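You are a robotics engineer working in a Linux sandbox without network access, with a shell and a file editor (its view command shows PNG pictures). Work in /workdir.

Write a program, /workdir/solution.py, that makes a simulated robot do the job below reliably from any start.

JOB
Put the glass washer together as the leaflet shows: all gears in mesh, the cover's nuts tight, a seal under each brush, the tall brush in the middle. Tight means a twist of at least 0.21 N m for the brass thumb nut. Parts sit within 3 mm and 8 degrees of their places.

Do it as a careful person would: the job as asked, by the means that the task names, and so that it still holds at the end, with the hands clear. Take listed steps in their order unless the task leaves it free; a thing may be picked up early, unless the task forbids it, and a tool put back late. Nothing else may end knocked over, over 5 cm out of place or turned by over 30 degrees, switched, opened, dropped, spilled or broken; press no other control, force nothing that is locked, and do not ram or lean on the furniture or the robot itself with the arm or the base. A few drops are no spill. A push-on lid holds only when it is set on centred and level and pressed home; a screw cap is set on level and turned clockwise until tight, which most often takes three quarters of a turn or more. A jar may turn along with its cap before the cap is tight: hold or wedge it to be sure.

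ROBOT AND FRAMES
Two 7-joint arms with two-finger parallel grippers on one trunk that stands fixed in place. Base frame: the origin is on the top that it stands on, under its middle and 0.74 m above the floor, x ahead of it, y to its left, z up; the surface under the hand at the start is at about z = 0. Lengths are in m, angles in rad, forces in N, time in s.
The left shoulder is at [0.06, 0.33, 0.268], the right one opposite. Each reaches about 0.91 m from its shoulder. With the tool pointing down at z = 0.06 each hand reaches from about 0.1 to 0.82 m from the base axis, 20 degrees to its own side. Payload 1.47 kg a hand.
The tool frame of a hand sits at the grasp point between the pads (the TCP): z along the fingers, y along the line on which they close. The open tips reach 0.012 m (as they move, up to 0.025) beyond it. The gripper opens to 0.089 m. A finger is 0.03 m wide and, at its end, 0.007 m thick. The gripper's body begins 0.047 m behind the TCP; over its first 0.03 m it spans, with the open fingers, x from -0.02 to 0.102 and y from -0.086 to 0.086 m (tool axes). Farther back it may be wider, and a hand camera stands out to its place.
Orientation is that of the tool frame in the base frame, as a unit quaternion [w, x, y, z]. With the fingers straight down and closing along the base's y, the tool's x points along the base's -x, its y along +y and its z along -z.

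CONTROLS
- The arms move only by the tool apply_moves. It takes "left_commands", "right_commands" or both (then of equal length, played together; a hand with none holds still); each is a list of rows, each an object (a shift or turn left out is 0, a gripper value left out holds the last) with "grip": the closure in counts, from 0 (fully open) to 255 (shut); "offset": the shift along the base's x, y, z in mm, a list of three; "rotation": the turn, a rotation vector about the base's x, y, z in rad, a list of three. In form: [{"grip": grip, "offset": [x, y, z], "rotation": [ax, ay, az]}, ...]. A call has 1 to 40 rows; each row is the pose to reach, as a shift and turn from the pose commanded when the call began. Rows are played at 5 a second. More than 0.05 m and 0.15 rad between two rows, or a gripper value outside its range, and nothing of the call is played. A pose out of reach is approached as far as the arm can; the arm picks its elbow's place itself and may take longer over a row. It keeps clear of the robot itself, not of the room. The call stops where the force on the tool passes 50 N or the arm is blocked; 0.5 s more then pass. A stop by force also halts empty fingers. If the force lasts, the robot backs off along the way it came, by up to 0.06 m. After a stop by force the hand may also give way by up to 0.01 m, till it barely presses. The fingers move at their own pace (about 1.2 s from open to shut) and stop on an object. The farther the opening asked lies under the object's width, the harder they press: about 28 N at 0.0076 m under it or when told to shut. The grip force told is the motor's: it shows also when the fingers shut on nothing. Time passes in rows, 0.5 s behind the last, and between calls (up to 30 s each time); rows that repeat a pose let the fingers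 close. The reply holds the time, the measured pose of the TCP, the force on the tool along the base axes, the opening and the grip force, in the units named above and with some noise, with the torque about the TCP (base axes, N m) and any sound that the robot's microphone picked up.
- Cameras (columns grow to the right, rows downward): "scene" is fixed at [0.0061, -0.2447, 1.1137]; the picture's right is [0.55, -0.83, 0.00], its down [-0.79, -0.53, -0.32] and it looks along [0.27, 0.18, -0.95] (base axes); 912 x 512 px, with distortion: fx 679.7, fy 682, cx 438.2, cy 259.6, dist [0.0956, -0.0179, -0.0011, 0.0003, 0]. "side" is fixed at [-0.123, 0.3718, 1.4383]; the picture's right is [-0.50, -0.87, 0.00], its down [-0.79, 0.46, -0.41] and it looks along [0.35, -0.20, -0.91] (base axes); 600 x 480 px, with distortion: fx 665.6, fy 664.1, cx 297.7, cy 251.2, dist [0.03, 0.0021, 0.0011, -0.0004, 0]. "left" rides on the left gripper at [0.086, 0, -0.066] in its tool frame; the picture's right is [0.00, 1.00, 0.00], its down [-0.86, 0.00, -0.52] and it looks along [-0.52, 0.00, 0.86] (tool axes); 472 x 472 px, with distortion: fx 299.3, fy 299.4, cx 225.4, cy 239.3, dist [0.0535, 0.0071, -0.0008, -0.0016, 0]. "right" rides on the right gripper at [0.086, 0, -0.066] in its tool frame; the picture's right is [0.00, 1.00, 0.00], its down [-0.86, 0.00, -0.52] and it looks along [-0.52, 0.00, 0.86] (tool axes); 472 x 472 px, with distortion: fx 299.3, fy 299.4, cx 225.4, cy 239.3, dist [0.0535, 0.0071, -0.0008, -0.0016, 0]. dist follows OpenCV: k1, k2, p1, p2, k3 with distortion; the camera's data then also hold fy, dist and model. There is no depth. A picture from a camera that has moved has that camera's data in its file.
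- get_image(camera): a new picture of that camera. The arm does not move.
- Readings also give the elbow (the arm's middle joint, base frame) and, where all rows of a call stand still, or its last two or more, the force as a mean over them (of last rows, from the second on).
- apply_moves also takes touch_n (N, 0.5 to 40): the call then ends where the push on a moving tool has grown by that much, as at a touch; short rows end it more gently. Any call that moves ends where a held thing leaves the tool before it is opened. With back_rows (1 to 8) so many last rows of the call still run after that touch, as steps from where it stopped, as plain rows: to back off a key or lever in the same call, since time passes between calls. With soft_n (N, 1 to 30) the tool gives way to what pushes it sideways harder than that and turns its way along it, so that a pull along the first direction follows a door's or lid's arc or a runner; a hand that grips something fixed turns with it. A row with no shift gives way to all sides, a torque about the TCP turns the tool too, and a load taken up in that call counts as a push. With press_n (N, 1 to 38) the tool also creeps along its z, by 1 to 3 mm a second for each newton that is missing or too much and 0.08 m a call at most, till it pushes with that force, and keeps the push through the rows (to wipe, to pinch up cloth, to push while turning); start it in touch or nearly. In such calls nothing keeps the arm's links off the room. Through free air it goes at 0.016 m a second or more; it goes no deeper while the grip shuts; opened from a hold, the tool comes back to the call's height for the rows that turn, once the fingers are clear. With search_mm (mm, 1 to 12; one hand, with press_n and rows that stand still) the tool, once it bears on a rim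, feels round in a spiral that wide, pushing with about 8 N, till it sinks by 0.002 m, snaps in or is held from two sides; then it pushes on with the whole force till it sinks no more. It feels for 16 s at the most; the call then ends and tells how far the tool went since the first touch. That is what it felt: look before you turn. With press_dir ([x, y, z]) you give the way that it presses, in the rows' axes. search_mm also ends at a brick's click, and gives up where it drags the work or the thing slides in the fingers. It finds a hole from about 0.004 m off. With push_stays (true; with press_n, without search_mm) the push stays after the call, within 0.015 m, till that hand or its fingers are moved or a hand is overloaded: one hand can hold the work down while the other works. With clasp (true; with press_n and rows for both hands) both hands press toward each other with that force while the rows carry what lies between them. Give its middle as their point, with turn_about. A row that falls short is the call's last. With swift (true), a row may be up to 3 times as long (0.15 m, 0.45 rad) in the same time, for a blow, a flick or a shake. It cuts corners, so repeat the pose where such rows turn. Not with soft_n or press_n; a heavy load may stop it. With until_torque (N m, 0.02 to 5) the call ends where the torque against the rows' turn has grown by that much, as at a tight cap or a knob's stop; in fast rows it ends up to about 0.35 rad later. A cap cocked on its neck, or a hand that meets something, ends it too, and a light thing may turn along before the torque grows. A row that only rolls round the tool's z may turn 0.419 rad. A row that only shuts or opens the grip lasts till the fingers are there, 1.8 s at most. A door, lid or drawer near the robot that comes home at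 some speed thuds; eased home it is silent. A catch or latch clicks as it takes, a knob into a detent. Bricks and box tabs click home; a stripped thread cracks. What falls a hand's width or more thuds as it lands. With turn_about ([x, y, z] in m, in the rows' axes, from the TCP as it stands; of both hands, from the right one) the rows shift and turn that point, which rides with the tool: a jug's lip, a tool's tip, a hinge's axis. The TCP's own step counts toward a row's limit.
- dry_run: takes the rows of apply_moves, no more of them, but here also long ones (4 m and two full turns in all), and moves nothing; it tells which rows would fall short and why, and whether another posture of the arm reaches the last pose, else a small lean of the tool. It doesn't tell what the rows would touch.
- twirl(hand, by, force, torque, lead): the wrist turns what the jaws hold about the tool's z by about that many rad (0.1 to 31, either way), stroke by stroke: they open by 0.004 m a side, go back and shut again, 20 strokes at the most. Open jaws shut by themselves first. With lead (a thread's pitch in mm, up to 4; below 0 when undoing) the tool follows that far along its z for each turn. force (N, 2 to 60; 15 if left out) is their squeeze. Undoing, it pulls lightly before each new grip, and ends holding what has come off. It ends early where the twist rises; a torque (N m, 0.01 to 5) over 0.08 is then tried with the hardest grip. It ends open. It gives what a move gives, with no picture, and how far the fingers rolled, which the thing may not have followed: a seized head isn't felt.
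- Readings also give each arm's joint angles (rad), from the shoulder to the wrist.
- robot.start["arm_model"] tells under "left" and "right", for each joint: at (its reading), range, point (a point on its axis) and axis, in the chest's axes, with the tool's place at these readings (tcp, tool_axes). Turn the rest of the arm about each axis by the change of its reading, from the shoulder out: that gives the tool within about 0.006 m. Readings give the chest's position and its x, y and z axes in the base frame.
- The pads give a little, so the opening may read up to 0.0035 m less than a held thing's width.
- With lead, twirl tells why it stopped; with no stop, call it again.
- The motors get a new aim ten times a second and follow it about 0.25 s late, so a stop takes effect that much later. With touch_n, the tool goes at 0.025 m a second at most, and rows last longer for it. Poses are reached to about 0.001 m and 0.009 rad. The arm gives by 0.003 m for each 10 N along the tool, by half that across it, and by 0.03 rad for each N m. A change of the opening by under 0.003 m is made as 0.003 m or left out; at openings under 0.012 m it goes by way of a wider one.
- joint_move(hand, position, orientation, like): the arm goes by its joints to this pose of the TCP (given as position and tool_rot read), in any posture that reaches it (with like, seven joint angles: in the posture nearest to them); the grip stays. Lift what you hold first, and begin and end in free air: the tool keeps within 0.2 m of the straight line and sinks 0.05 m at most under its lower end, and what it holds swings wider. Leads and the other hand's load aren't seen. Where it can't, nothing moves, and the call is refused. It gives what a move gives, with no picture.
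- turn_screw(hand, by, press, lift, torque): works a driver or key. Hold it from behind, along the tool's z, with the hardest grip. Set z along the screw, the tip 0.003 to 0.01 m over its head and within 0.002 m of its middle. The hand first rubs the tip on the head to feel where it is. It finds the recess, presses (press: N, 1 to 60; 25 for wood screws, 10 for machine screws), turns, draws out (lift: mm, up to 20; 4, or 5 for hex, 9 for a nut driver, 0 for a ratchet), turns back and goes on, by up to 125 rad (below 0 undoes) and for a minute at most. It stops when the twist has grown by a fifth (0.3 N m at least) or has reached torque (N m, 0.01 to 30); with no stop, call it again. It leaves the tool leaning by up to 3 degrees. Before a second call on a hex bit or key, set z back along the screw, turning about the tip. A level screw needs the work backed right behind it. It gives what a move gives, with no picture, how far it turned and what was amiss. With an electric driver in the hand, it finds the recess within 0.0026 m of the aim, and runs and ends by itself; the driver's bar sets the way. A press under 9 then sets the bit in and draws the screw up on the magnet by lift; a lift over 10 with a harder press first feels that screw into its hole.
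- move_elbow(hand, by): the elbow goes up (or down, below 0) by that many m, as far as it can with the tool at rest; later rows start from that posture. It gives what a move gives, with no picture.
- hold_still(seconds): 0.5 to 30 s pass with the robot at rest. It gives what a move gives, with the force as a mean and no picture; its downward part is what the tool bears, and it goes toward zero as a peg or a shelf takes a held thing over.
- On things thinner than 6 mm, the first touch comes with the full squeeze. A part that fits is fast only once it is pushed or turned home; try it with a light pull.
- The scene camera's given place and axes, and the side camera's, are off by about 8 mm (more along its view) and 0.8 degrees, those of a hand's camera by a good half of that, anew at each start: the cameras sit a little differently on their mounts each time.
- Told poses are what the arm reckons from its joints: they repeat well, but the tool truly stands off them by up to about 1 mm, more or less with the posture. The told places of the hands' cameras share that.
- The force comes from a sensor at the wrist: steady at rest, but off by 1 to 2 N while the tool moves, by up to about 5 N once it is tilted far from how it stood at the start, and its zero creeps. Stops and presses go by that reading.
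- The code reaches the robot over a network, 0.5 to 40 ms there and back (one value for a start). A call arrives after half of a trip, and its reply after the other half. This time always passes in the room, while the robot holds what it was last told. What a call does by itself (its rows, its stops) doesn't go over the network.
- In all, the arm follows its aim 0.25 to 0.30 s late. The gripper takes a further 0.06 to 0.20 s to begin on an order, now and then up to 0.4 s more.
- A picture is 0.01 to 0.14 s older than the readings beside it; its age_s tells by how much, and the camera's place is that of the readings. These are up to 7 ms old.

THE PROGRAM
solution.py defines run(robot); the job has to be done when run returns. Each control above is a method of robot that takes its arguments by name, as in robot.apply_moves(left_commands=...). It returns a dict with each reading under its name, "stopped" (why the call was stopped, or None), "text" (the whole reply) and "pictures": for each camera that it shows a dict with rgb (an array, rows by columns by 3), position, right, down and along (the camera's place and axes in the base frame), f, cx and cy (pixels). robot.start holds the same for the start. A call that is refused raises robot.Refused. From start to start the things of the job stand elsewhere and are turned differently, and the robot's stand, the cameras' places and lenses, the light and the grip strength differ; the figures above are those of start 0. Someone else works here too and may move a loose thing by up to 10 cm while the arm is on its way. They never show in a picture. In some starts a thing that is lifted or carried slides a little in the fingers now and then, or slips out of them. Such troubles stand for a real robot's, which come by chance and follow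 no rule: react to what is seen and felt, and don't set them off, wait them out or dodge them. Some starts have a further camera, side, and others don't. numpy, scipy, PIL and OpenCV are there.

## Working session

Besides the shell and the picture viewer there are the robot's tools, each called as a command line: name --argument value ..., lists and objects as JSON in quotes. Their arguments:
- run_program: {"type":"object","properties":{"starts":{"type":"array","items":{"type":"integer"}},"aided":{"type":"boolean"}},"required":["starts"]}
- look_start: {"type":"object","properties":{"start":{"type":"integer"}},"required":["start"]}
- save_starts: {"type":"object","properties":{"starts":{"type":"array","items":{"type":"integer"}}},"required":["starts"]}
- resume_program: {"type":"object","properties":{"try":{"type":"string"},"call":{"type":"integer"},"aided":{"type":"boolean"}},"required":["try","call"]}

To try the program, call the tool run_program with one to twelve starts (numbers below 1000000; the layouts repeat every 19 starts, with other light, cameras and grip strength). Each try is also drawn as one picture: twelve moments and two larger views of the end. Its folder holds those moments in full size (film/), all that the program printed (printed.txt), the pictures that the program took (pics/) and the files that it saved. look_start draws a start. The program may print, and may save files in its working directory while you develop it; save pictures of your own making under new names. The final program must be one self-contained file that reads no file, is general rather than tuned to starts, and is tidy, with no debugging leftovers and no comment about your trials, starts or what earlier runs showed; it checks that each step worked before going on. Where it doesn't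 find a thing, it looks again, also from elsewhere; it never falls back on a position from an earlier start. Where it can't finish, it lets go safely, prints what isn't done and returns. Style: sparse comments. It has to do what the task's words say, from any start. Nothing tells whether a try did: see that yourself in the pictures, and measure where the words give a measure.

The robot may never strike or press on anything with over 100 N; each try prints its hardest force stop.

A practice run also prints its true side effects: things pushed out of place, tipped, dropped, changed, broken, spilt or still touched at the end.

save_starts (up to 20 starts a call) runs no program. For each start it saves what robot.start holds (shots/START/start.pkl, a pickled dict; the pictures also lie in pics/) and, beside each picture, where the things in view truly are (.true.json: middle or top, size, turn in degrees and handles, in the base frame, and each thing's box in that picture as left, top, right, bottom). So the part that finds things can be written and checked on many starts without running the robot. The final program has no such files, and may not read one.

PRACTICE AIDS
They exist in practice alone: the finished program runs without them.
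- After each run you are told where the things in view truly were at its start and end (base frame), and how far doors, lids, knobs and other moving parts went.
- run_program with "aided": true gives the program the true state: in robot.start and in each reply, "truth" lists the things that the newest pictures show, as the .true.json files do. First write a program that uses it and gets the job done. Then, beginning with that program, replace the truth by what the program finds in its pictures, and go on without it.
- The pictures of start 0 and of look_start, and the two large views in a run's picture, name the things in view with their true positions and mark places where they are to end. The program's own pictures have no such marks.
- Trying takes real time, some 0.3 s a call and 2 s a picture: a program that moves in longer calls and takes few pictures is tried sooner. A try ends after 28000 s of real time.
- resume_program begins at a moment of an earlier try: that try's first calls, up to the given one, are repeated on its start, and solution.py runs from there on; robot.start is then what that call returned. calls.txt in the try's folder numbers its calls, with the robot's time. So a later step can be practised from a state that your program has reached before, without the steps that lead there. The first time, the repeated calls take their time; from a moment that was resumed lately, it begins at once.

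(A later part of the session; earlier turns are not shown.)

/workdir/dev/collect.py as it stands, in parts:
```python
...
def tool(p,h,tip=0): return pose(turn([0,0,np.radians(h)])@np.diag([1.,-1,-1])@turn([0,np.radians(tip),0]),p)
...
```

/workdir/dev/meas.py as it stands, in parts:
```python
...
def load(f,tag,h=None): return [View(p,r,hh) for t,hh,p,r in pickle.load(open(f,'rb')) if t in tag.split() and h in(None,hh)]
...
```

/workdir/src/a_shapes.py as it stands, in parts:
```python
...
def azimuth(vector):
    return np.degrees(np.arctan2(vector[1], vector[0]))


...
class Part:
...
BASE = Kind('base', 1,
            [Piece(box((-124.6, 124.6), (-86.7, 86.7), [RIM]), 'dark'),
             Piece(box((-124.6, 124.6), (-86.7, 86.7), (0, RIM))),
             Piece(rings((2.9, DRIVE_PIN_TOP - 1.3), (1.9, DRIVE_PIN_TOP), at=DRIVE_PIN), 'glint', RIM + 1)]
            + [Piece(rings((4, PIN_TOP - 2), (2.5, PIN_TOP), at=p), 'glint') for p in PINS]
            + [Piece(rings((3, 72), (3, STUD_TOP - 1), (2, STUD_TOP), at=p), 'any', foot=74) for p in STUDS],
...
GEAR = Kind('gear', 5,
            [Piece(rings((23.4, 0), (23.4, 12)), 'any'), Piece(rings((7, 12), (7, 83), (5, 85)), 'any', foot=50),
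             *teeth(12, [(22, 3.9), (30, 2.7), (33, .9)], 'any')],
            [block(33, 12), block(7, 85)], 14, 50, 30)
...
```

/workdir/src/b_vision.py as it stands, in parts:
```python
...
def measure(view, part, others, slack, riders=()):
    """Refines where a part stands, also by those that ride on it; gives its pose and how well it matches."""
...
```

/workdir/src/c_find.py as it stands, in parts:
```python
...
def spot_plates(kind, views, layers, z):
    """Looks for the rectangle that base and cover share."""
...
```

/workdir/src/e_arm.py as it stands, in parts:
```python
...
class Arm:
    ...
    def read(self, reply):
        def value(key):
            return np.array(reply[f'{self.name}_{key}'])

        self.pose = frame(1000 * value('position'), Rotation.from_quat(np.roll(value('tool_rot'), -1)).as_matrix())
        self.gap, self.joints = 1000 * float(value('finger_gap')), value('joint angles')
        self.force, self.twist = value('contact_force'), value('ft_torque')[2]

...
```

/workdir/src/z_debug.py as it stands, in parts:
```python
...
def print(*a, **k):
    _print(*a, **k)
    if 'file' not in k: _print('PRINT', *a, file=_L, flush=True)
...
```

```bash
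cd /workdir && python - <<'EOF'
s=open('dev/off.py').read()
s=s.replace("""    for r in pickle.load(open(d+'/views.pkl','rb')):
""","""    fs=sorted((f[:-4] for f in glob.glob(d+'/pics/*.png') if '/000_' not in f and f.endswith(('left.png','right.png'))),key=lambda f:int(f.split('/')[-1].split('_')[0]))
    R=pickle.load(open(d+'/views.pkl','rb'))
    for f,r in zip(fs[-len(R):],R):
""").replace("""        f=f"{d}/pics/{r['n']:03d}_{r['hand']}"
""","")
open('dev/off.py','w').write(s)
EOF
cat > /tmp/t.py <<'EOF'
exec(open('/workdir/dev/off.py').read())
ims=[]
for s in (19,20):
    V=list(views(s).values())[:4]
    layers=[v.layers([]) for v in V]
    T=[p for p in truth(s) if p.kind is BASE][0]
    print(T.position,azimuth(T.pose[:,0]))
    for pose in spot_plates(BASE,V,layers,0):
        print(pose[:3,3],azimuth(pose[:,0]),[ '%.2f'%measure(v,Part(BASE,pose),[],8)[1] for v in V])
    p,sh=measure(V[1],T,[],8);print(p[:3,3],sh)
    ims.append(overlay(V[1],[Part(BASE,p)]))
mont(ims,2)
EOF
export OMP_NUM_THREADS=1 OPENBLAS_NUM_THREADS=1; python /tmp/t.py
```

```text
[280.  54.   0.] 173.0
[284.  44.   0.] 172.5 ['0.57', '0.56', '0.00', '0.81']
[408. 332.   0.] 95.0 ['0.53', '0.50', '0.00', '0.00']
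[408. 316.   0.] 92.5 ['0.35', '0.36', '0.00', '0.00']
[308.  44.   0.] 172.5 ['0.30', '0.44', '0.00', '0.28']
[388. 328.   0.] 95.0 ['0.44', '0.31', '0.00', '0.00']
[282.25  49.96   0.  ] 0.578268876611418
[307.  24.   0.] 163.0
[312.  28.   0.] 165.0 ['0.70', '0.60', '0.00', '0.92']
[424. 336.   0.] 92.5 ['0.52', '0.30', '0.00', '0.00']
[428. 316.   0.] 92.5 ['0.24', '0.31', '0.00', '0.00']
[408. 332.   0.] 90.0 ['0.29', '0.24', '0.00', '0.00']
[332.  20.   0.] 162.5 ['0.19', '0.35', '0.00', '0.61']
[309.76  25.92   0.  ] 0.8533653846153846
```

View /tmp/a.png

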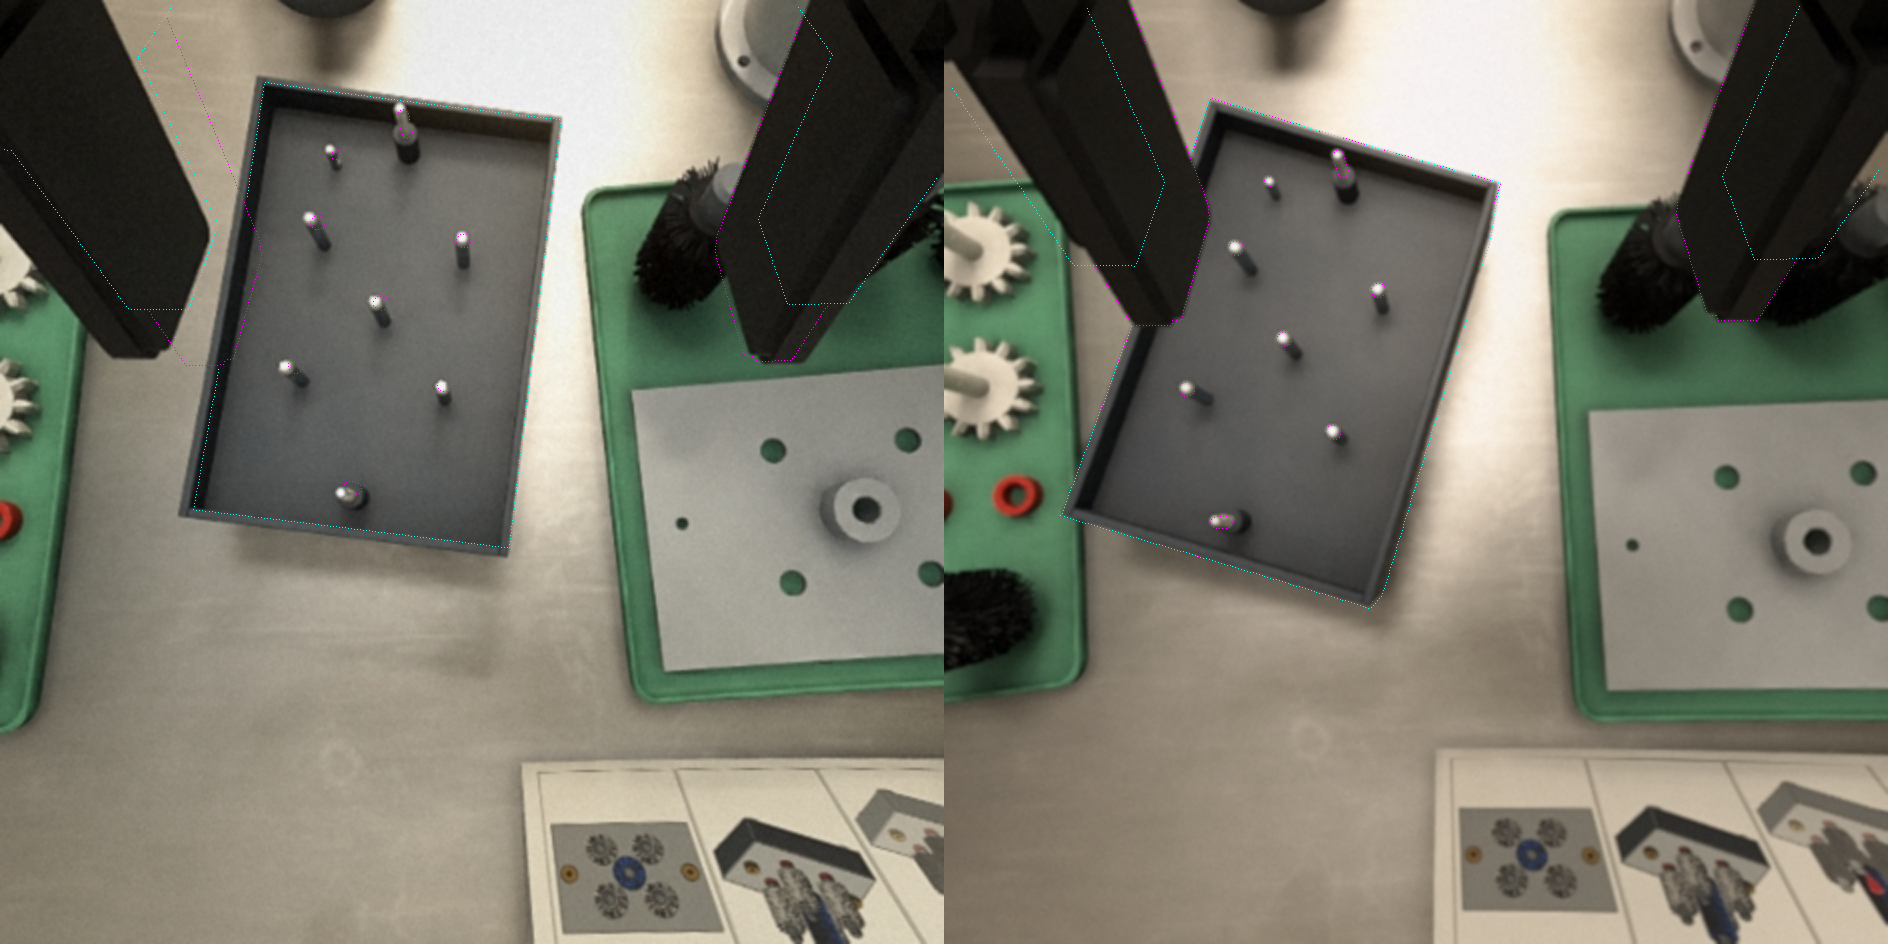

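```bash
cd /workdir && cat > dev/lg.sh <<'EOF'
#!/bin/bash
# lg.sh start from to : compact log
d=$(ls -d /workdir/runs/*_start$1 | tail -1); [ -d "$1" ] && d=$1
awk -v a=${2:-0} -v b=${3:-99999} '/^[0-9]/{n=$1} n>=a&&n<=b' $d/log.txt | grep -v ROUTE | sed -E 's/ q \[[^]]*\]//; s/ \([0-9]+\)//; s/put_on\///; s/ st 0 //; s/ +/ /g; s/\[ /[/g; s/stopped in row ([0-9]+) \((left|right) hand\)/STOP\1/' | cut -c1-${W:-170}
EOF
chmod +x dev/lg.sh; grep -h HELD runs/010_start*/log.txt | awk '{$1=$1};1' | cut -c6-
```

```text
101 pinion [ 0.56 0.01 -0.46] [-0.01 -2.55 7.99] share 0.59
121 gear [-0.1 -0.04 0.09] [-0.46 -0.75 -2.01] share 0.81
196 gear [-0.28 -0.13 0.49] [ 0.16 -4.19 -5.25] share 0.84
216 gear [-0.16 0.03 0.28] [ 0.01 -3.51 -3.32] share 0.83
237 gear [-0.13 -0.06 0.17] [ 0.07 -3.78 -1.62] share 0.82
242 gear [-0.22 0. 0.05] [-0.01 -2.59 -0.54] share 0.83
247 gear [-1.4 0.03 0.5 ] [ -0.04 -11.47 1.55] share 0.80
268 gear [-0.46 0.1 0.22] [-0.1 -4.48 -0.16] share 0.88
290 cover [-0.56 0.01 0.22] [-0.06 -6.4 -3.45] share 0.76
311 nut [-1.33 0.01 0.93] [ 0.01 2. -0. ] share 0.90
316 nut [-0.43 0.02 0.33] [-0. -0.24 -0. ] share 0.90
321 nut [-0.07 0.02 0.03] [-0. -1.21 -0. ] share 0.89
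326 nut [ 0.01 0. -0.04] [-0. -1.57 -0. ] share 0.88
331 nut [ 0.04 0.01 -0.08] [-0.01 -2.36 0. ] share 0.87
351 nut [-1.5 0.05 0.85] [-0.01 1.99 0. ] share 0.94
456 nut [-0.85 -0.06 1.06] [0. 1.54 0. ] share 0.94
461 nut [-0.19 -0.03 0.12] [ 0.01 -1.85 -0. ] share 0.94
466 nut [-0.01 -0.02 -0.03] [ 0. -2.28 0. ] share 0.94
529 seal [ 0.95 -0. 0.4 ] [-0. 0.51 -0. ] share 0.29
542 seal [ 0.73 -0. 0.33] [-0. 0.36 0. ] share 0.42
547 seal [-1.37 -0.01 -0.38] [ 0. -0.32 0. ] share 0.20
560 seal [-0.53 0. 0.01] [ 0. 0.37 -0. ] share 0.33
581 seal [-0.13 -0. 0.22] [0. 0.85 0. ] share 0.23
100 pinion [ 2.8 0.02 -1. ] [ 0.02 -5.1 -7.97] share 0.56
105 pinion [ 0.56 0.08 -0.55] [-0.06 -2.7 8.01] share 0.52
110 pinion [ 0.46 0.03 -0.35] [ 0.03 -1.41 -2.81] share 0.62
115 pinion [ 0.01 0. -0.11] [-0. 0.51 0.08] share 0.62
120 pinion [ 0.05 -0.02 -0.05] [ 0.02 0.31 -0.95] share 0.61
115 pinion [ 0.78 -0.07 0. ] [-0.05 -2.76 -9.35] share 0.65
120 pinion [ 0.35 -0.05 -0.32] [-0.02 -2.93 2.41] share 0.69
125 pinion [ 0.15 -0.02 -0.21] [-0.02 -1.82 2.65] share 0.72
144 gear [-0.6 0.07 -0.04] [-1.78 -2.63 -6.36] share 0.83
163 gear [-0.16 -0.07 0.06] [ 0.1 -5.23 -3.68] share 0.88
184 gear [-1.21 0.01 0.01] [-0.13 -3.28 56.73] share 0.50
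193 gear [-1.72 -0.02 0.3 ] [ 0.02 -6.28 1.94] share 0.49
198 gear [ 0.89 -0.01 0.47] [ 0.55 -3.28 -44.96] share 0.40
212 gear [-0.23 -0.05 0.24] [ 0.06 -4.71 -2.32] share 0.83
221 gear [-3.55 0.05 0.28] [ 0.91 -7.52 -113.43] share 0.45
226 gear [-1.01 0.01 0.37] [ 0. -4.51 -1.71] share 0.47
231 gear [-0.74 -0.03 0.31] [-1.05 -4.86 55.58] share 0.51
236 gear [-0.15 -0.02 0.26] [ 0.67 -0.92 -28.86] share 0.44
254 gear [-3.35 0.08 -0.9 ] [-0.08 -1.77 -1.9 ] share 0.41
261 gear [-1.77 -0.06 -0.3 ] [ 0.05 -1.66 -10.95] share 0.39
103 pinion [ 0.93 -0.01 -0.31] [-0.01 -3.09 -8.49] share 0.64
123 gear [-0.13 0.04 -0.07] [-0.07 -3.55 1.16] share 0.86
144 gear [-0.16 -0.03 -0.09] [ 0.05 -2.74 1.19] share 0.90
163 gear [-0.28 0.01 0.12] [ 0.66 -2.7 2.42] share 0.78
184 gear [-0.42 0.08 -0.03] [ 0.58 -1.47 2.63] share 0.81
203 gear [-0.13 -0.06 -0.2 ] [-0.01 -2.31 -1.61] share 0.86
222 cover [ 0.15 -0.01 0.14] [-0.12 -1.57 2.24] share 0.73
```

```bash
cd /workdir && dev/lg.sh 33 100 262 | grep -v "^[0-9]* [0-9.]* . [a-z_/]*travel" | W=150 cut -c1-150
```

```text
102 148.1 r get_bearings/survey/overview [470.1 -289.4 299.5] h0.2/25.0 gap 88.3 g 0.0 F [0.4 0.1 -0.3] M -0.010 
 STOCK False ta(420,-240,5) sh(420,-40,5) sh(206,386,5) sh(206,478,5) ge(279,-47,5) ge(280,-139,5) ge(190,-233,5) ge(190,-46,5) ge(190,-139,5) co(365,
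 PLAN right pinion [280.16 -233.53 5. ] [9.38 -22.5 0. ]
106 168.3 r take [280.2 -232.8 80. ] h-23.7/-0.2 gap 51.5 g 0.0 F [0.2 -0.3 0.2] M 0.000 
 MEASURE 107 pinion slack 6 [279.47 -233.53 5. ] moved [-0.69 0. ] 0.66 share 0.56
108 170.5 r take/settle [279.4 -233. 50.8] h-23.2/-0.2 gap 51.5 g 0.0 F [0.3 -0.1 0.2] M 0.000 st 2 
109 171.9 r take/lower [279. -233.6 30.8] h-23.2/-0.2 gap 51.5 g 0.1 F [0.3 0.1 0.1] M 0.000 st 3 
110 173.6 r take/grip [279.2 -233.5 31. ] h-22.8/-0.2 gap 43.5 g 26.7 F [0. -0.3 0.7] M 0.000 st 3 
111 175.2 r take/rise [279.1 -233.5 76.5] h-22.8/-0.2 gap 43.5 g 27.4 F [0. -0.4 -0.1] M -0.010 
114 179.2 r insert [332.2 56.7 131.1] h70.9/-0.3 gap 43.5 g 27.7 F [0.1 -0.3 -0.1] M 0.000 
 HELD 115 pinion [0.78 -0.07 0. ] [-0.05 -2.76 -9.35] share 0.65
 MEASURE 115 base slack 4 [293.45 147.12 0. ] moved [0.06 -0.07] -0.14 share 0.84
116 180.5 r insert/settle [331.5 55.9 97.4] h70.4/0.0 gap 43.5 g 27.3 F [0.2 -0.2 -0.2] M 0.010 
117 182.0 r insert/lower [331.4 55.6 89.6] h70.4/0.0 gap 43.5 g 26.7 F [0. -0.3 0.3] M 0.000STOP5: the force on the tool changed by as much as was ask
118 183.6 r insert/rise [331.5 55.3 131.8] h70.4/0.0 gap 43.5 g 27.1 F [0.2 -0.3 0. ] M 0.000 
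119 184.6 r insert [331.3 55.2 131.4] h70.4/0.0 gap 43.5 g 27.2 F [0.1 -0.2 0.1] M 0.000 
 HELD 120 pinion [0.35 -0.05 -0.32] [-0.02 -2.93 2.41] share 0.69
 MEASURE 120 base slack 4 [293.41 146.93 0. ] moved [-0.04 -0.19] 0.01 share 0.83
121 185.9 r insert/settle [332.2 56.9 97.5] h70.4/0.0 gap 43.5 g 26.9 F [-0.1 -0.2 0.6] M 0.000 
122 187.3 r insert/lower [332. 56.6 90.8] h70.4/-0.1 gap 43.5 g 27.5 F [-0.2 -1. 0.5] M 0.000STOP5: the force on the tool changed by as much as was as
123 188.7 r insert/rise [332.2 56.6 132.1] h70.4/0.1 gap 43.5 g 27.2 F [0.2 -0.4 0.2] M 0.000 
124 189.7 r insert [332. 56.3 131.5] h70.4/0.0 gap 43.5 g 27.1 F [0.1 -0.2 0.2] M 0.000 
 HELD 125 pinion [0.15 -0.02 -0.21] [-0.02 -1.82 2.65] share 0.72
 MEASURE 125 base slack 4 [293.59 147.05 0. ] moved [0.18 0.12] -0.02 share 0.86
126 191.0 r insert/settle [331.3 53.5 97.1] h70.9/0.1 gap 43.5 g 27.4 F [0.3 -0.4 0.4] M 0.000 
127 193.6 r insert/lower [331.4 55. 76.2] h70.9/0.2 gap 43.5 g 28.2 F [0. 2.4 0. ] M 0.010STOP9: the force on the tool changed by as much as was asked
128 194.8 r grip [330.8 53.6 76.2] h71.0/0.2 gap 50.6 g 0.0 F [0.2 -0.4 0.4] M 0.000 
129 195.9 r rise [331.5 54. 120.4] h70.9/0.3 gap 50.6 g 0.2 F [0.2 -0.3 0. ] M 0.000 
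130 196.9 r put_on [331.6 54.1 119.9] h70.9/0.2 gap 50.6 g 0.0 F [0.1 -0.3 0.2] M 0.000 
 MEASURE 131 base slack 4 [293.8 147.17 0. ] moved [0.21 0.12] -0.02 share 0.80
 PLAN right gear [190.25 -233.12 5. ] [4.33 30. -15. ]
135 202.6 r take [189.4 -234. 153.1] h29.7/-15.0 gap 33.6 g 0.0 F [0. -0.5 0.7] M -0.020 
 MEASURE 136 gear slack 6 [190.12 -233.69 5. ] moved [-0.12 -0.57] -0.08 share 0.82
137 203.6 r take/settle [189.4 -233.8 124.1] h29.7/-15.1 gap 33.6 g 0.1 F [-0.4 -0.1 0.6] M -0.010 
138 205.9 r take/lower [189.5 -234. 82.7] h29.7/-15.1 gap 33.6 g 0.0 F [0. -0.2 0.4] M -0.010 
139 207.3 r take/grip [189.5 -234. 82.6] h29.7/-15.1 gap 14.1 g 27.7 F [-0.2 -0.2 0.5] M -0.010 
140 208.9 r take/rise [189.7 -234.4 128. ] h29.7/-15.1 gap 14.1 g 28.0 F [-0.4 -0.4 0.2] M -0.010 
143 213.4 r insert [333.5 104.3 188. ] h58.0/-15.0 gap 14.1 g 27.2 F [-0.1 -0.3 0.1] M -0.020 
 HELD 144 gear [-0.6 0.07 -0.04] [-1.78 -2.63 -6.36] share 0.83
 MEASURE 144 base slack 4 [293.53 147.11 0. ] moved [-0.27 -0.06] 0.21 share 0.80
145 214.5 r insert/settle [333.4 104.5 162.4] h58.0/-15.1 gap 14.1 g 28.2 F [0. 0. 0.2] M -0.010 
146 218.0 r insert/lower [333.1 104.6 127.7] h58.0/-15.0 gap 14.1 g 27.8 F [-0.4 -0.8 1. ] M -0.010STOP14: the force on the tool changed by as much as
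147 218.9 r grip [333.1 104.6 127.7] h58.0/-15.0 gap 21.8 g 0.1 F [-0.4 -0.2 0.5] M 0.000 
148 220.3 r rise [333.3 104.9 192.8] h58.0/-15.0 gap 21.8 g 0.1 F [-0.2 0. 0.2] M 0.010 
149 221.3 r put_on [333.4 104.9 192.6] h58.0/-15.0 gap 21.8 g 0.0 F [-0.2 -0.2 0.5] M 0.000 
 MEASURE 150 base slack 4 [293.5 147.1 0. ] moved [-0.03 -0.01] -0.07 share 0.81
 PLAN right gear [280.51 -139.95 5. ] [0.8 30. 0. ]
153 225.9 r take [280.4 -140.5 150.6] h29.8/-0.1 gap 33.6 g 0.0 F [0.2 -0.3 0.4] M 0.000 
 MEASURE 154 gear slack 6 [279.98 -140.88 5. ] moved [-0.53 -0.93] 0.12 share 0.76
155 227.0 r take/settle [280. -140.6 121.2] h29.8/-0.2 gap 33.6 g 0.0 F [-0.2 -0.3 0.5] M 0.000 
156 229.3 r take/lower [280.3 -140.8 79.7] h29.8/-0.1 gap 33.6 g 0.1 F [0.1 -0.2 0.4] M 0.000 
157 230.7 r take/grip [280.2 -140.7 79.9] h29.8/-0.1 gap 14.1 g 28.0 F [0.1 -0.5 0.4] M 0.000 
158 232.3 r take/rise [279.9 -141.3 125.3] h29.8/0.0 gap 14.1 g 27.8 F [0.1 -0.4 -0.1] M 0.000 
162 237.5 r insert [293.9 147.5 184.9] h58.2/-0.3 gap 14.1 g 27.6 F [0.1 -0.1 0.2] M 0.000 
 HELD 163 gear [-0.16 -0.07 0.06] [0.1 -5.23 -3.68] share 0.88
 MEASURE 163 base slack 4 [293.35 147.21 0. ] moved [-0.16 0.12] -0.08 share 0.90
164 238.6 r insert/settle [293.3 147. 160.4] h58.2/0.3 gap 14.1 g 28.0 F [0.2 -0.3 0.2] M 0.000 
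165 241.4 r insert/lower [293.2 147.2 136.8] h58.2/0.3 gap 14.1 g 27.8 F [0.2 -0.2 0.9] M 0.000STOP11: the force on the tool changed by as much as was
166 242.1 r insert [293.6 147.3 138.6] h65.3/0.1 gap 14.1 g 27.4 F [-0.9 -0.5 0.3] M 0.000 
167 244.2 r insert/lower [293.1 147.1 125.2] h65.1/0.3 gap 14.1 g 27.9 F [-0.3 -0.9 0.9] M 0.000STOP7: the force on the tool changed by as much as was
168 245.4 r grip [293.1 147.1 125.1] h65.1/0.2 gap 21.8 g 0.1 F [0.1 -0.4 0.5] M 0.010 
169 246.8 r rise [293.6 146.7 190. ] h65.1/0.3 gap 21.8 g 0.2 F [0. -0.1 0.4] M 0.000 
170 247.8 r put_on [293.6 146.9 189.6] h65.1/0.2 gap 21.8 g 0.0 F [0. -0.2 0.4] M 0.000 
 MEASURE 171 base slack 4 [293.26 147.17 0. ] moved [-0.09 -0.04] 0.01 share 0.90
 PLAN right gear [190.63 -139.81 5. ] [2.8 30. 0. ]
174 252.5 r take [190.5 -139.6 150.3] h29.9/0.0 gap 33.6 g 0.1 F [0.3 -0.2 0.4] M 0.000 
 MEASURE 175 gear slack 6 [190.31 -140.76 5. ] moved [-0.32 -0.95] 0.07 share 0.71
176 253.5 r take/settle [190.3 -141.4 121. ] h30.0/0.0 gap 33.6 g 0.0 F [0. 0. 0.5] M 0.010 
177 255.9 r take/lower [190.1 -140.5 80.5] h29.9/0.0 gap 33.6 g 0.1 F [-0.1 -0.1 0.6] M 0.000 st 1 
178 257.2 r take/grip [190.3 -141.6 80.5] h29.9/0.0 gap 14.1 g 27.9 F [0.2 -0.3 0.4] M 0.000 st 1 
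179 258.8 r take/rise [190.1 -140.9 125.1] h29.9/0.0 gap 14.1 g 28.3 F [0.1 -0.2 -0.1] M 0.000 
183 265.9 r insert [335. 186.2 186.2] h58.4/0.2 gap 13.4 g 27.2 F [0. -0.2 -0.1] M 0.000 
 HELD 184 gear [-1.21 0.01 0.01] [-0.13 -3.28 56.73] share 0.50
 MEASURE 184 base slack 4 [293.48 147.28 0. ] moved [0.21 0.11] 0.02 share 0.85
185 267.1 r insert/settle [336.2 187.7 161.5] h61.8/0.1 gap 13.4 g 27.9 F [0. -0.2 -0.1] M 0.000 
186 270.2 r insert/lower [335.5 187.1 130. ] h61.7/-0.1 gap 13.4 g 27.6 F [-0.3 -0.8 0.5] M 0.000STOP13: the force on the tool changed by as much as w
187 271.0 r insert [335.7 186.9 131.2] h68.9/0.1 gap 13.4 g 28.0 F [-1.3 -1.7 -0.5] M 0.000 
188 272.1 r insert/lower [335.8 187.3 130.3] h68.8/-0.1 gap 13.4 g 27.3 F [-0.7 -0.9 0.5] M 0.000STOP3: the force on the tool changed by as much as wa
189 273.1 r insert [335.4 187.3 131.7] h54.6/-0.1 gap 13.4 g 28.1 F [-1.2 -2.2 -0.9] M 0.010 
190 274.4 r insert/lower [335.2 187.3 130.2] h54.8/0.1 gap 13.4 g 27.8 F [-0.7 -1.5 0.5] M 0.000STOP4: the force on the tool changed by as much as was
191 276.3 r insert/rise [336. 187.3 185.9] h54.8/0.3 gap 13.4 g 28.3 F [0.1 -0.3 0.2] M -0.010 
192 277.3 r insert [336. 187.3 185.6] h54.8/0.3 gap 13.4 g 27.9 F [0.3 -0.3 0.3] M -0.010 
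 HELD 193 gear [-1.72 -0.02 0.3 ] [0.02 -6.28 1.94] share 0.49
 MEASURE 193 base slack 4 [293.44 147.4 0. ] moved [-0.03 0.12] 0.02 share 0.86
194 278.6 r insert/settle [337.3 190.6 161.1] h61.7/0.4 gap 13.4 g 28.0 F [0.2 -0.2 0.2] M 0.000 
195 279.9 r insert/lower [337.4 190.7 159.4] h61.6/0.4 gap 13.4 g 28.0 F [0. -0.4 1. ] M 0.010STOP4: the force on the tool changed by as much as was a
196 281.2 r insert/rise [336.8 190.6 185.8] h61.8/0.4 gap 13.4 g 28.1 F [0.1 -0.3 -0.1] M 0.000 
197 282.2 r insert [336.9 190.6 185.8] h61.6/0.5 gap 13.4 g 28.3 F [0.1 -0.2 0. ] M 0.000 
 HELD 198 gear [0.89 -0.01 0.47] [0.55 -3.28 -44.96] share 0.40
PRINT Trying again: the gear is not in the hand as it should be
199 284.3 r let_go/grip [337. 190.6 185.7] h61.9/0.6 gap 89.0 g 0.0 F [0.3 -0.2 0.3] M 0.000 
 PLAN right gear [279.77 -47.47 5. ] [0.01 60. 0. ]
202 289.0 r take [280.4 -47.5 150.4] h59.9/0.0 gap 33.9 g 0.0 F [-0.1 0. 0.6] M 0.000 
 MEASURE 203 gear slack 6 [280.06 -47.94 5. ] moved [0.29 -0.47] -0.04 share 0.69
204 290.1 r take/settle [280.4 -48. 121.5] h59.9/0.0 gap 33.9 g 0.1 F [0. -0.4 0.3] M 0.000 
205 292.4 r take/lower [280.2 -48.1 79.9] h59.7/-0.1 gap 33.9 g 0.2 F [0. -0.2 0.6] M 0.000 
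206 293.8 r take/grip [280.2 -48. 79.9] h59.9/0.0 gap 14.1 g 27.5 F [0. 0. 0.8] M 0.000 
207 295.4 r take/rise [280. -47.6 125.9] h59.7/0.0 gap 14.1 g 27.8 F [0.4 -0.3 -0.1] M -0.010 
211 302.1 r insert [335.8 187.3 185.3] h58.6/0.1 gap 14.1 g 27.5 F [-0.2 -0.5 0.1] M 0.000 
 HELD 212 gear [-0.23 -0.05 0.24] [0.06 -4.71 -2.32] share 0.83
 MEASURE 212 base slack 4 [293.41 147.53 0. ] moved [-0.03 0.14] -0.00 share 0.82
213 303.2 r insert/settle [335.6 187. 160.7] h58.6/0.1 gap 13.4 g 28.2 F [0.2 -0.4 0.3] M 0.000 
214 306.4 r insert/lower [335.1 187.1 129.7] h58.6/0.2 gap 13.4 g 27.9 F [-0.2 -0.3 1. ] M 0.000STOP13: the force on the tool changed by as much as wa
215 307.1 r insert [335.4 186.7 131.4] h65.3/0.1 gap 13.4 g 28.3 F [0.2 -0.3 0.1] M 0.000 
216 308.4 r insert/lower [335.2 187.1 129.4] h65.3/0.1 gap 13.4 g 28.1 F [-0.3 -0.6 0.8] M 0.000STOP4: the force on the tool changed by as much as was
217 309.4 r insert [335.5 187.1 131.4] h51.2/-0.1 gap 13.4 g 28.8 F [-0.8 -1.3 0.6] M 0.000 
218 310.6 r insert/lower [335.3 187.2 129.7] h51.3/0.2 gap 13.4 g 28.1 F [-0.4 -0.5 0.8] M 0.000STOP4: the force on the tool changed by as much as was
219 312.4 r insert/rise [335.3 187.1 185.7] h51.3/0.2 gap 13.4 g 27.7 F [-0.1 0. 0. ] M -0.010 
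220 313.4 r insert [335.4 187.1 185.3] h51.3/0.2 gap 13.4 g 28.2 F [-0.1 -0.1 0. ] M -0.010 
 HELD 221 gear [-3.55 0.05 0.28] [0.91 -7.52 -113.43] share 0.45
 MEASURE 221 base slack 4 [293.33 147.41 0. ] moved [-0.08 -0.12] -0.00 share 0.89
222 314.5 r insert/settle [338.1 190.9 161.2] h51.8/0.8 gap 13.4 g 27.8 F [0. 0. 0.4] M 0.000 
223 315.8 r insert/lower [338.1 191.4 159.5] h51.8/0.7 gap 13.4 g 28.4 F [0. -0.2 0.6] M 0.000STOP4: the force on the tool changed by as much as was a
224 316.9 r insert/rise [337.6 190.6 185.7] h51.8/0.7 gap 13.4 g 27.7 F [0.1 -0.1 -0.4] M 0.000 
225 318.0 r insert [337.8 190.6 185.4] h51.8/0.7 gap 13.4 g 28.2 F [0.2 -0.1 0.1] M 0.000 
 HELD 226 gear [-1.01 0.01 0.37] [0. -4.51 -1.71] share 0.47
 MEASURE 226 base slack 4 [293.55 147.26 0. ] moved [0.23 -0.15] 0.02 share 0.88
227 319.1 r insert/settle [336.6 188.2 161.7] h51.8/1.0 gap 13.4 g 27.9 F [0. -0.2 0.3] M 0.000 
228 321.4 r insert/lower [336.1 188.3 142.9] h51.8/0.9 gap 13.4 g 27.9 F [-0.4 -0.3 0.3] M 0.000STOP9: the force on the tool changed by as much as was
229 323.0 r insert/rise [336.9 188.5 186.3] h51.8/1.0 gap 13.4 g 27.8 F [0.1 -0.1 0.2] M 0.000 
230 324.0 r insert [336.9 188.4 186. ] h51.8/1.0 gap 13.4 g 27.9 F [0.2 -0.2 0.2] M 0.000 
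 HELD 231 gear [-0.74 -0.03 0.31] [-1.05 -4.86 55.58] share 0.51
 MEASURE 231 base slack 4 [293.48 147.27 0. ] moved [-0.07 0.01] -0.01 share 0.88
232 325.1 r insert/settle [336.1 191. 161.4] h55.0/1.4 gap 13.4 g 28.1 F [-0.3 0. 0.3] M 0.000 
233 327.1 r insert/lower [336.7 190.2 148.1] h55.0/1.3 gap 13.4 g 27.9 F [-0.5 -1.4 0.7] M 0.000STOP8: the force on the tool changed by as much as was
234 328.5 r insert/rise [336.2 191.2 186.6] h55.0/1.3 gap 13.4 g 27.9 F [0.1 -0.1 -0.1] M 0.000 
235 329.5 r insert [336.2 191. 186.2] h55.0/1.3 gap 13.4 g 27.9 F [-0.1 -0.4 0. ] M 0.000 
 HELD 236 gear [-0.15 -0.02 0.26] [0.67 -0.92 -28.86] share 0.44
 MEASURE 236 base slack 4 [293.48 147.52 0. ] moved [0. 0.24] 0.02 share 0.82
237 330.6 r insert/settle [338.7 190.1 162.1] h53.5/1.3 gap 13.4 g 27.6 F [-1. -1.1 1.6] M -0.010 
238 331.4 r insert/settle [339.2 189.7 162.4] h53.5/1.3 gap 13.4 g 27.7 F [-1.9 0. 1.9] M -0.010 
239 333.1 r insert/lower [338.6 189.6 153.7] h53.5/1.3 gap 13.4 g 28.1 F [-2.6 -1.1 1.9] M -0.010STOP6: the force on the tool changed by as much as wa
240 334.5 r insert/rise [339.9 189.1 186.9] h53.4/1.4 gap 13.4 g 28.1 F [0.3 -0.2 -0.1] M -0.010 
PRINT Trying again: the gear does not go on
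241 336.5 r let_go/grip [339.8 189.4 186.8] h53.4/1.4 gap 88.3 g 0.0 F [0. -0.3 0.6] M 0.000 
 PLAN right gear [190.5 -46.94 5. ] [0.8 60. 0. ]
244 341.3 r take [190.2 -46.8 149.9] h60.3/0.1 gap 33.6 g 0.0 F [0. -0.1 0.7] M 0.000 
 MEASURE 245 gear slack 6 [190.19 -47.92 5. ] moved [-0.32 -0.98] -0.24 share 0.73
246 342.4 r take/settle [190.1 -47.6 121.4] h59.7/-0.1 gap 33.6 g 0.1 F [0.5 -0.1 0.8] M 0.000 
247 344.7 r take/lower [190. -47.9 80.2] h59.7/-0.0 gap 33.6 g 0.2 F [0.6 0.3 1.1] M 0.010 
248 346.1 r take/grip [190.1 -48. 80.4] h59.7/-0.1 gap 14.1 g 28.2 F [0.1 -0.4 0.7] M 0.010 
249 347.6 r take/rise [190.2 -47.9 124.9] h59.7/-0.1 gap 14.1 g 28.0 F [0.1 -0.4 0.1] M 0.000 
253 353.1 r insert [338.9 191.4 202.7] h58.4/1.6 gap 13.4 g 28.1 F [1.5 0. 21.1] M 0.000 
 HELD 254 gear [-3.35 0.08 -0.9 ] [-0.08 -1.77 -1.9 ] share 0.41
 MEASURE 254 base slack 4 [293.43 147.49 0. ] moved [-0.05 -0.03] -0.00 share 0.82
255 354.1 r insert/settle [342.2 196.2 183.6] h58.4/1.8 gap 13.4 g 27.5 F [3.7 1.9 28.2] M 0.040 
256 354.9 r insert/settle [339.3 190.3 185.5] h58.3/3.3 gap 13.4 g 28.3 F [8.9 7.5 27.5] M 0.080 
257 355.7 r insert/settle [332.8 184. 181.5] h58.3/2.7 gap 13.4 g 27.6 F [5.3 1.8 24.9] M -0.010 
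258 356.8 r insert/lower [333.2 183.7 181.9] h58.3/2.6 gap 13.4 g 27.9 F [-0.2 -2.2 3.6] M 0.000STOP3: the force on the tool changed by as much as was
259 357.6 r insert/rise [332.6 184.4 183.3] h58.3/2.6 gap 13.4 g 27.7 F [0.3 -0.9 0.6] M 0.010 
260 358.6 r insert [332.8 184.5 184. ] h58.1/2.7 gap 13.4 g 28.0 F [-0.1 -0.9 1.1] M 0.000 
 HELD 261 gear [-1.77 -0.06 -0.3 ] [0.05 -1.66 -10.95] share 0.39
PRINT Trying again: the gear is not in the hand as it should be
262 360.7 r let_go/grip [332.9 184.4 184. ] h58.1/2.6 gap 88.3 g 0.2 F [0.3 -0.5 0.7] M 0.010 
```

```bash
cd /workdir && cat > /tmp/t.py <<'EOF'
exec(open('/workdir/dev/off.py').read())
ims=[]
for s,ns in ((33,(115,184,212,221,254)),(26,(100,)),(22,(311,351,529,542,547,560))):
  for v in views(s,ns).values():
    P=Part(v.load.kind,v.tool@v.load.pose)
    ims.append(overlay(v,[P],3 if P.kind is GEAR else 2,(P.position+[0,0,10],460),text=f'{s} {v.n}'))
mont(ims,4)
EOF
export OMP_NUM_THREADS=1 OPENBLAS_NUM_THREADS=1; python /tmp/t.py
```

```text
(no output)
```

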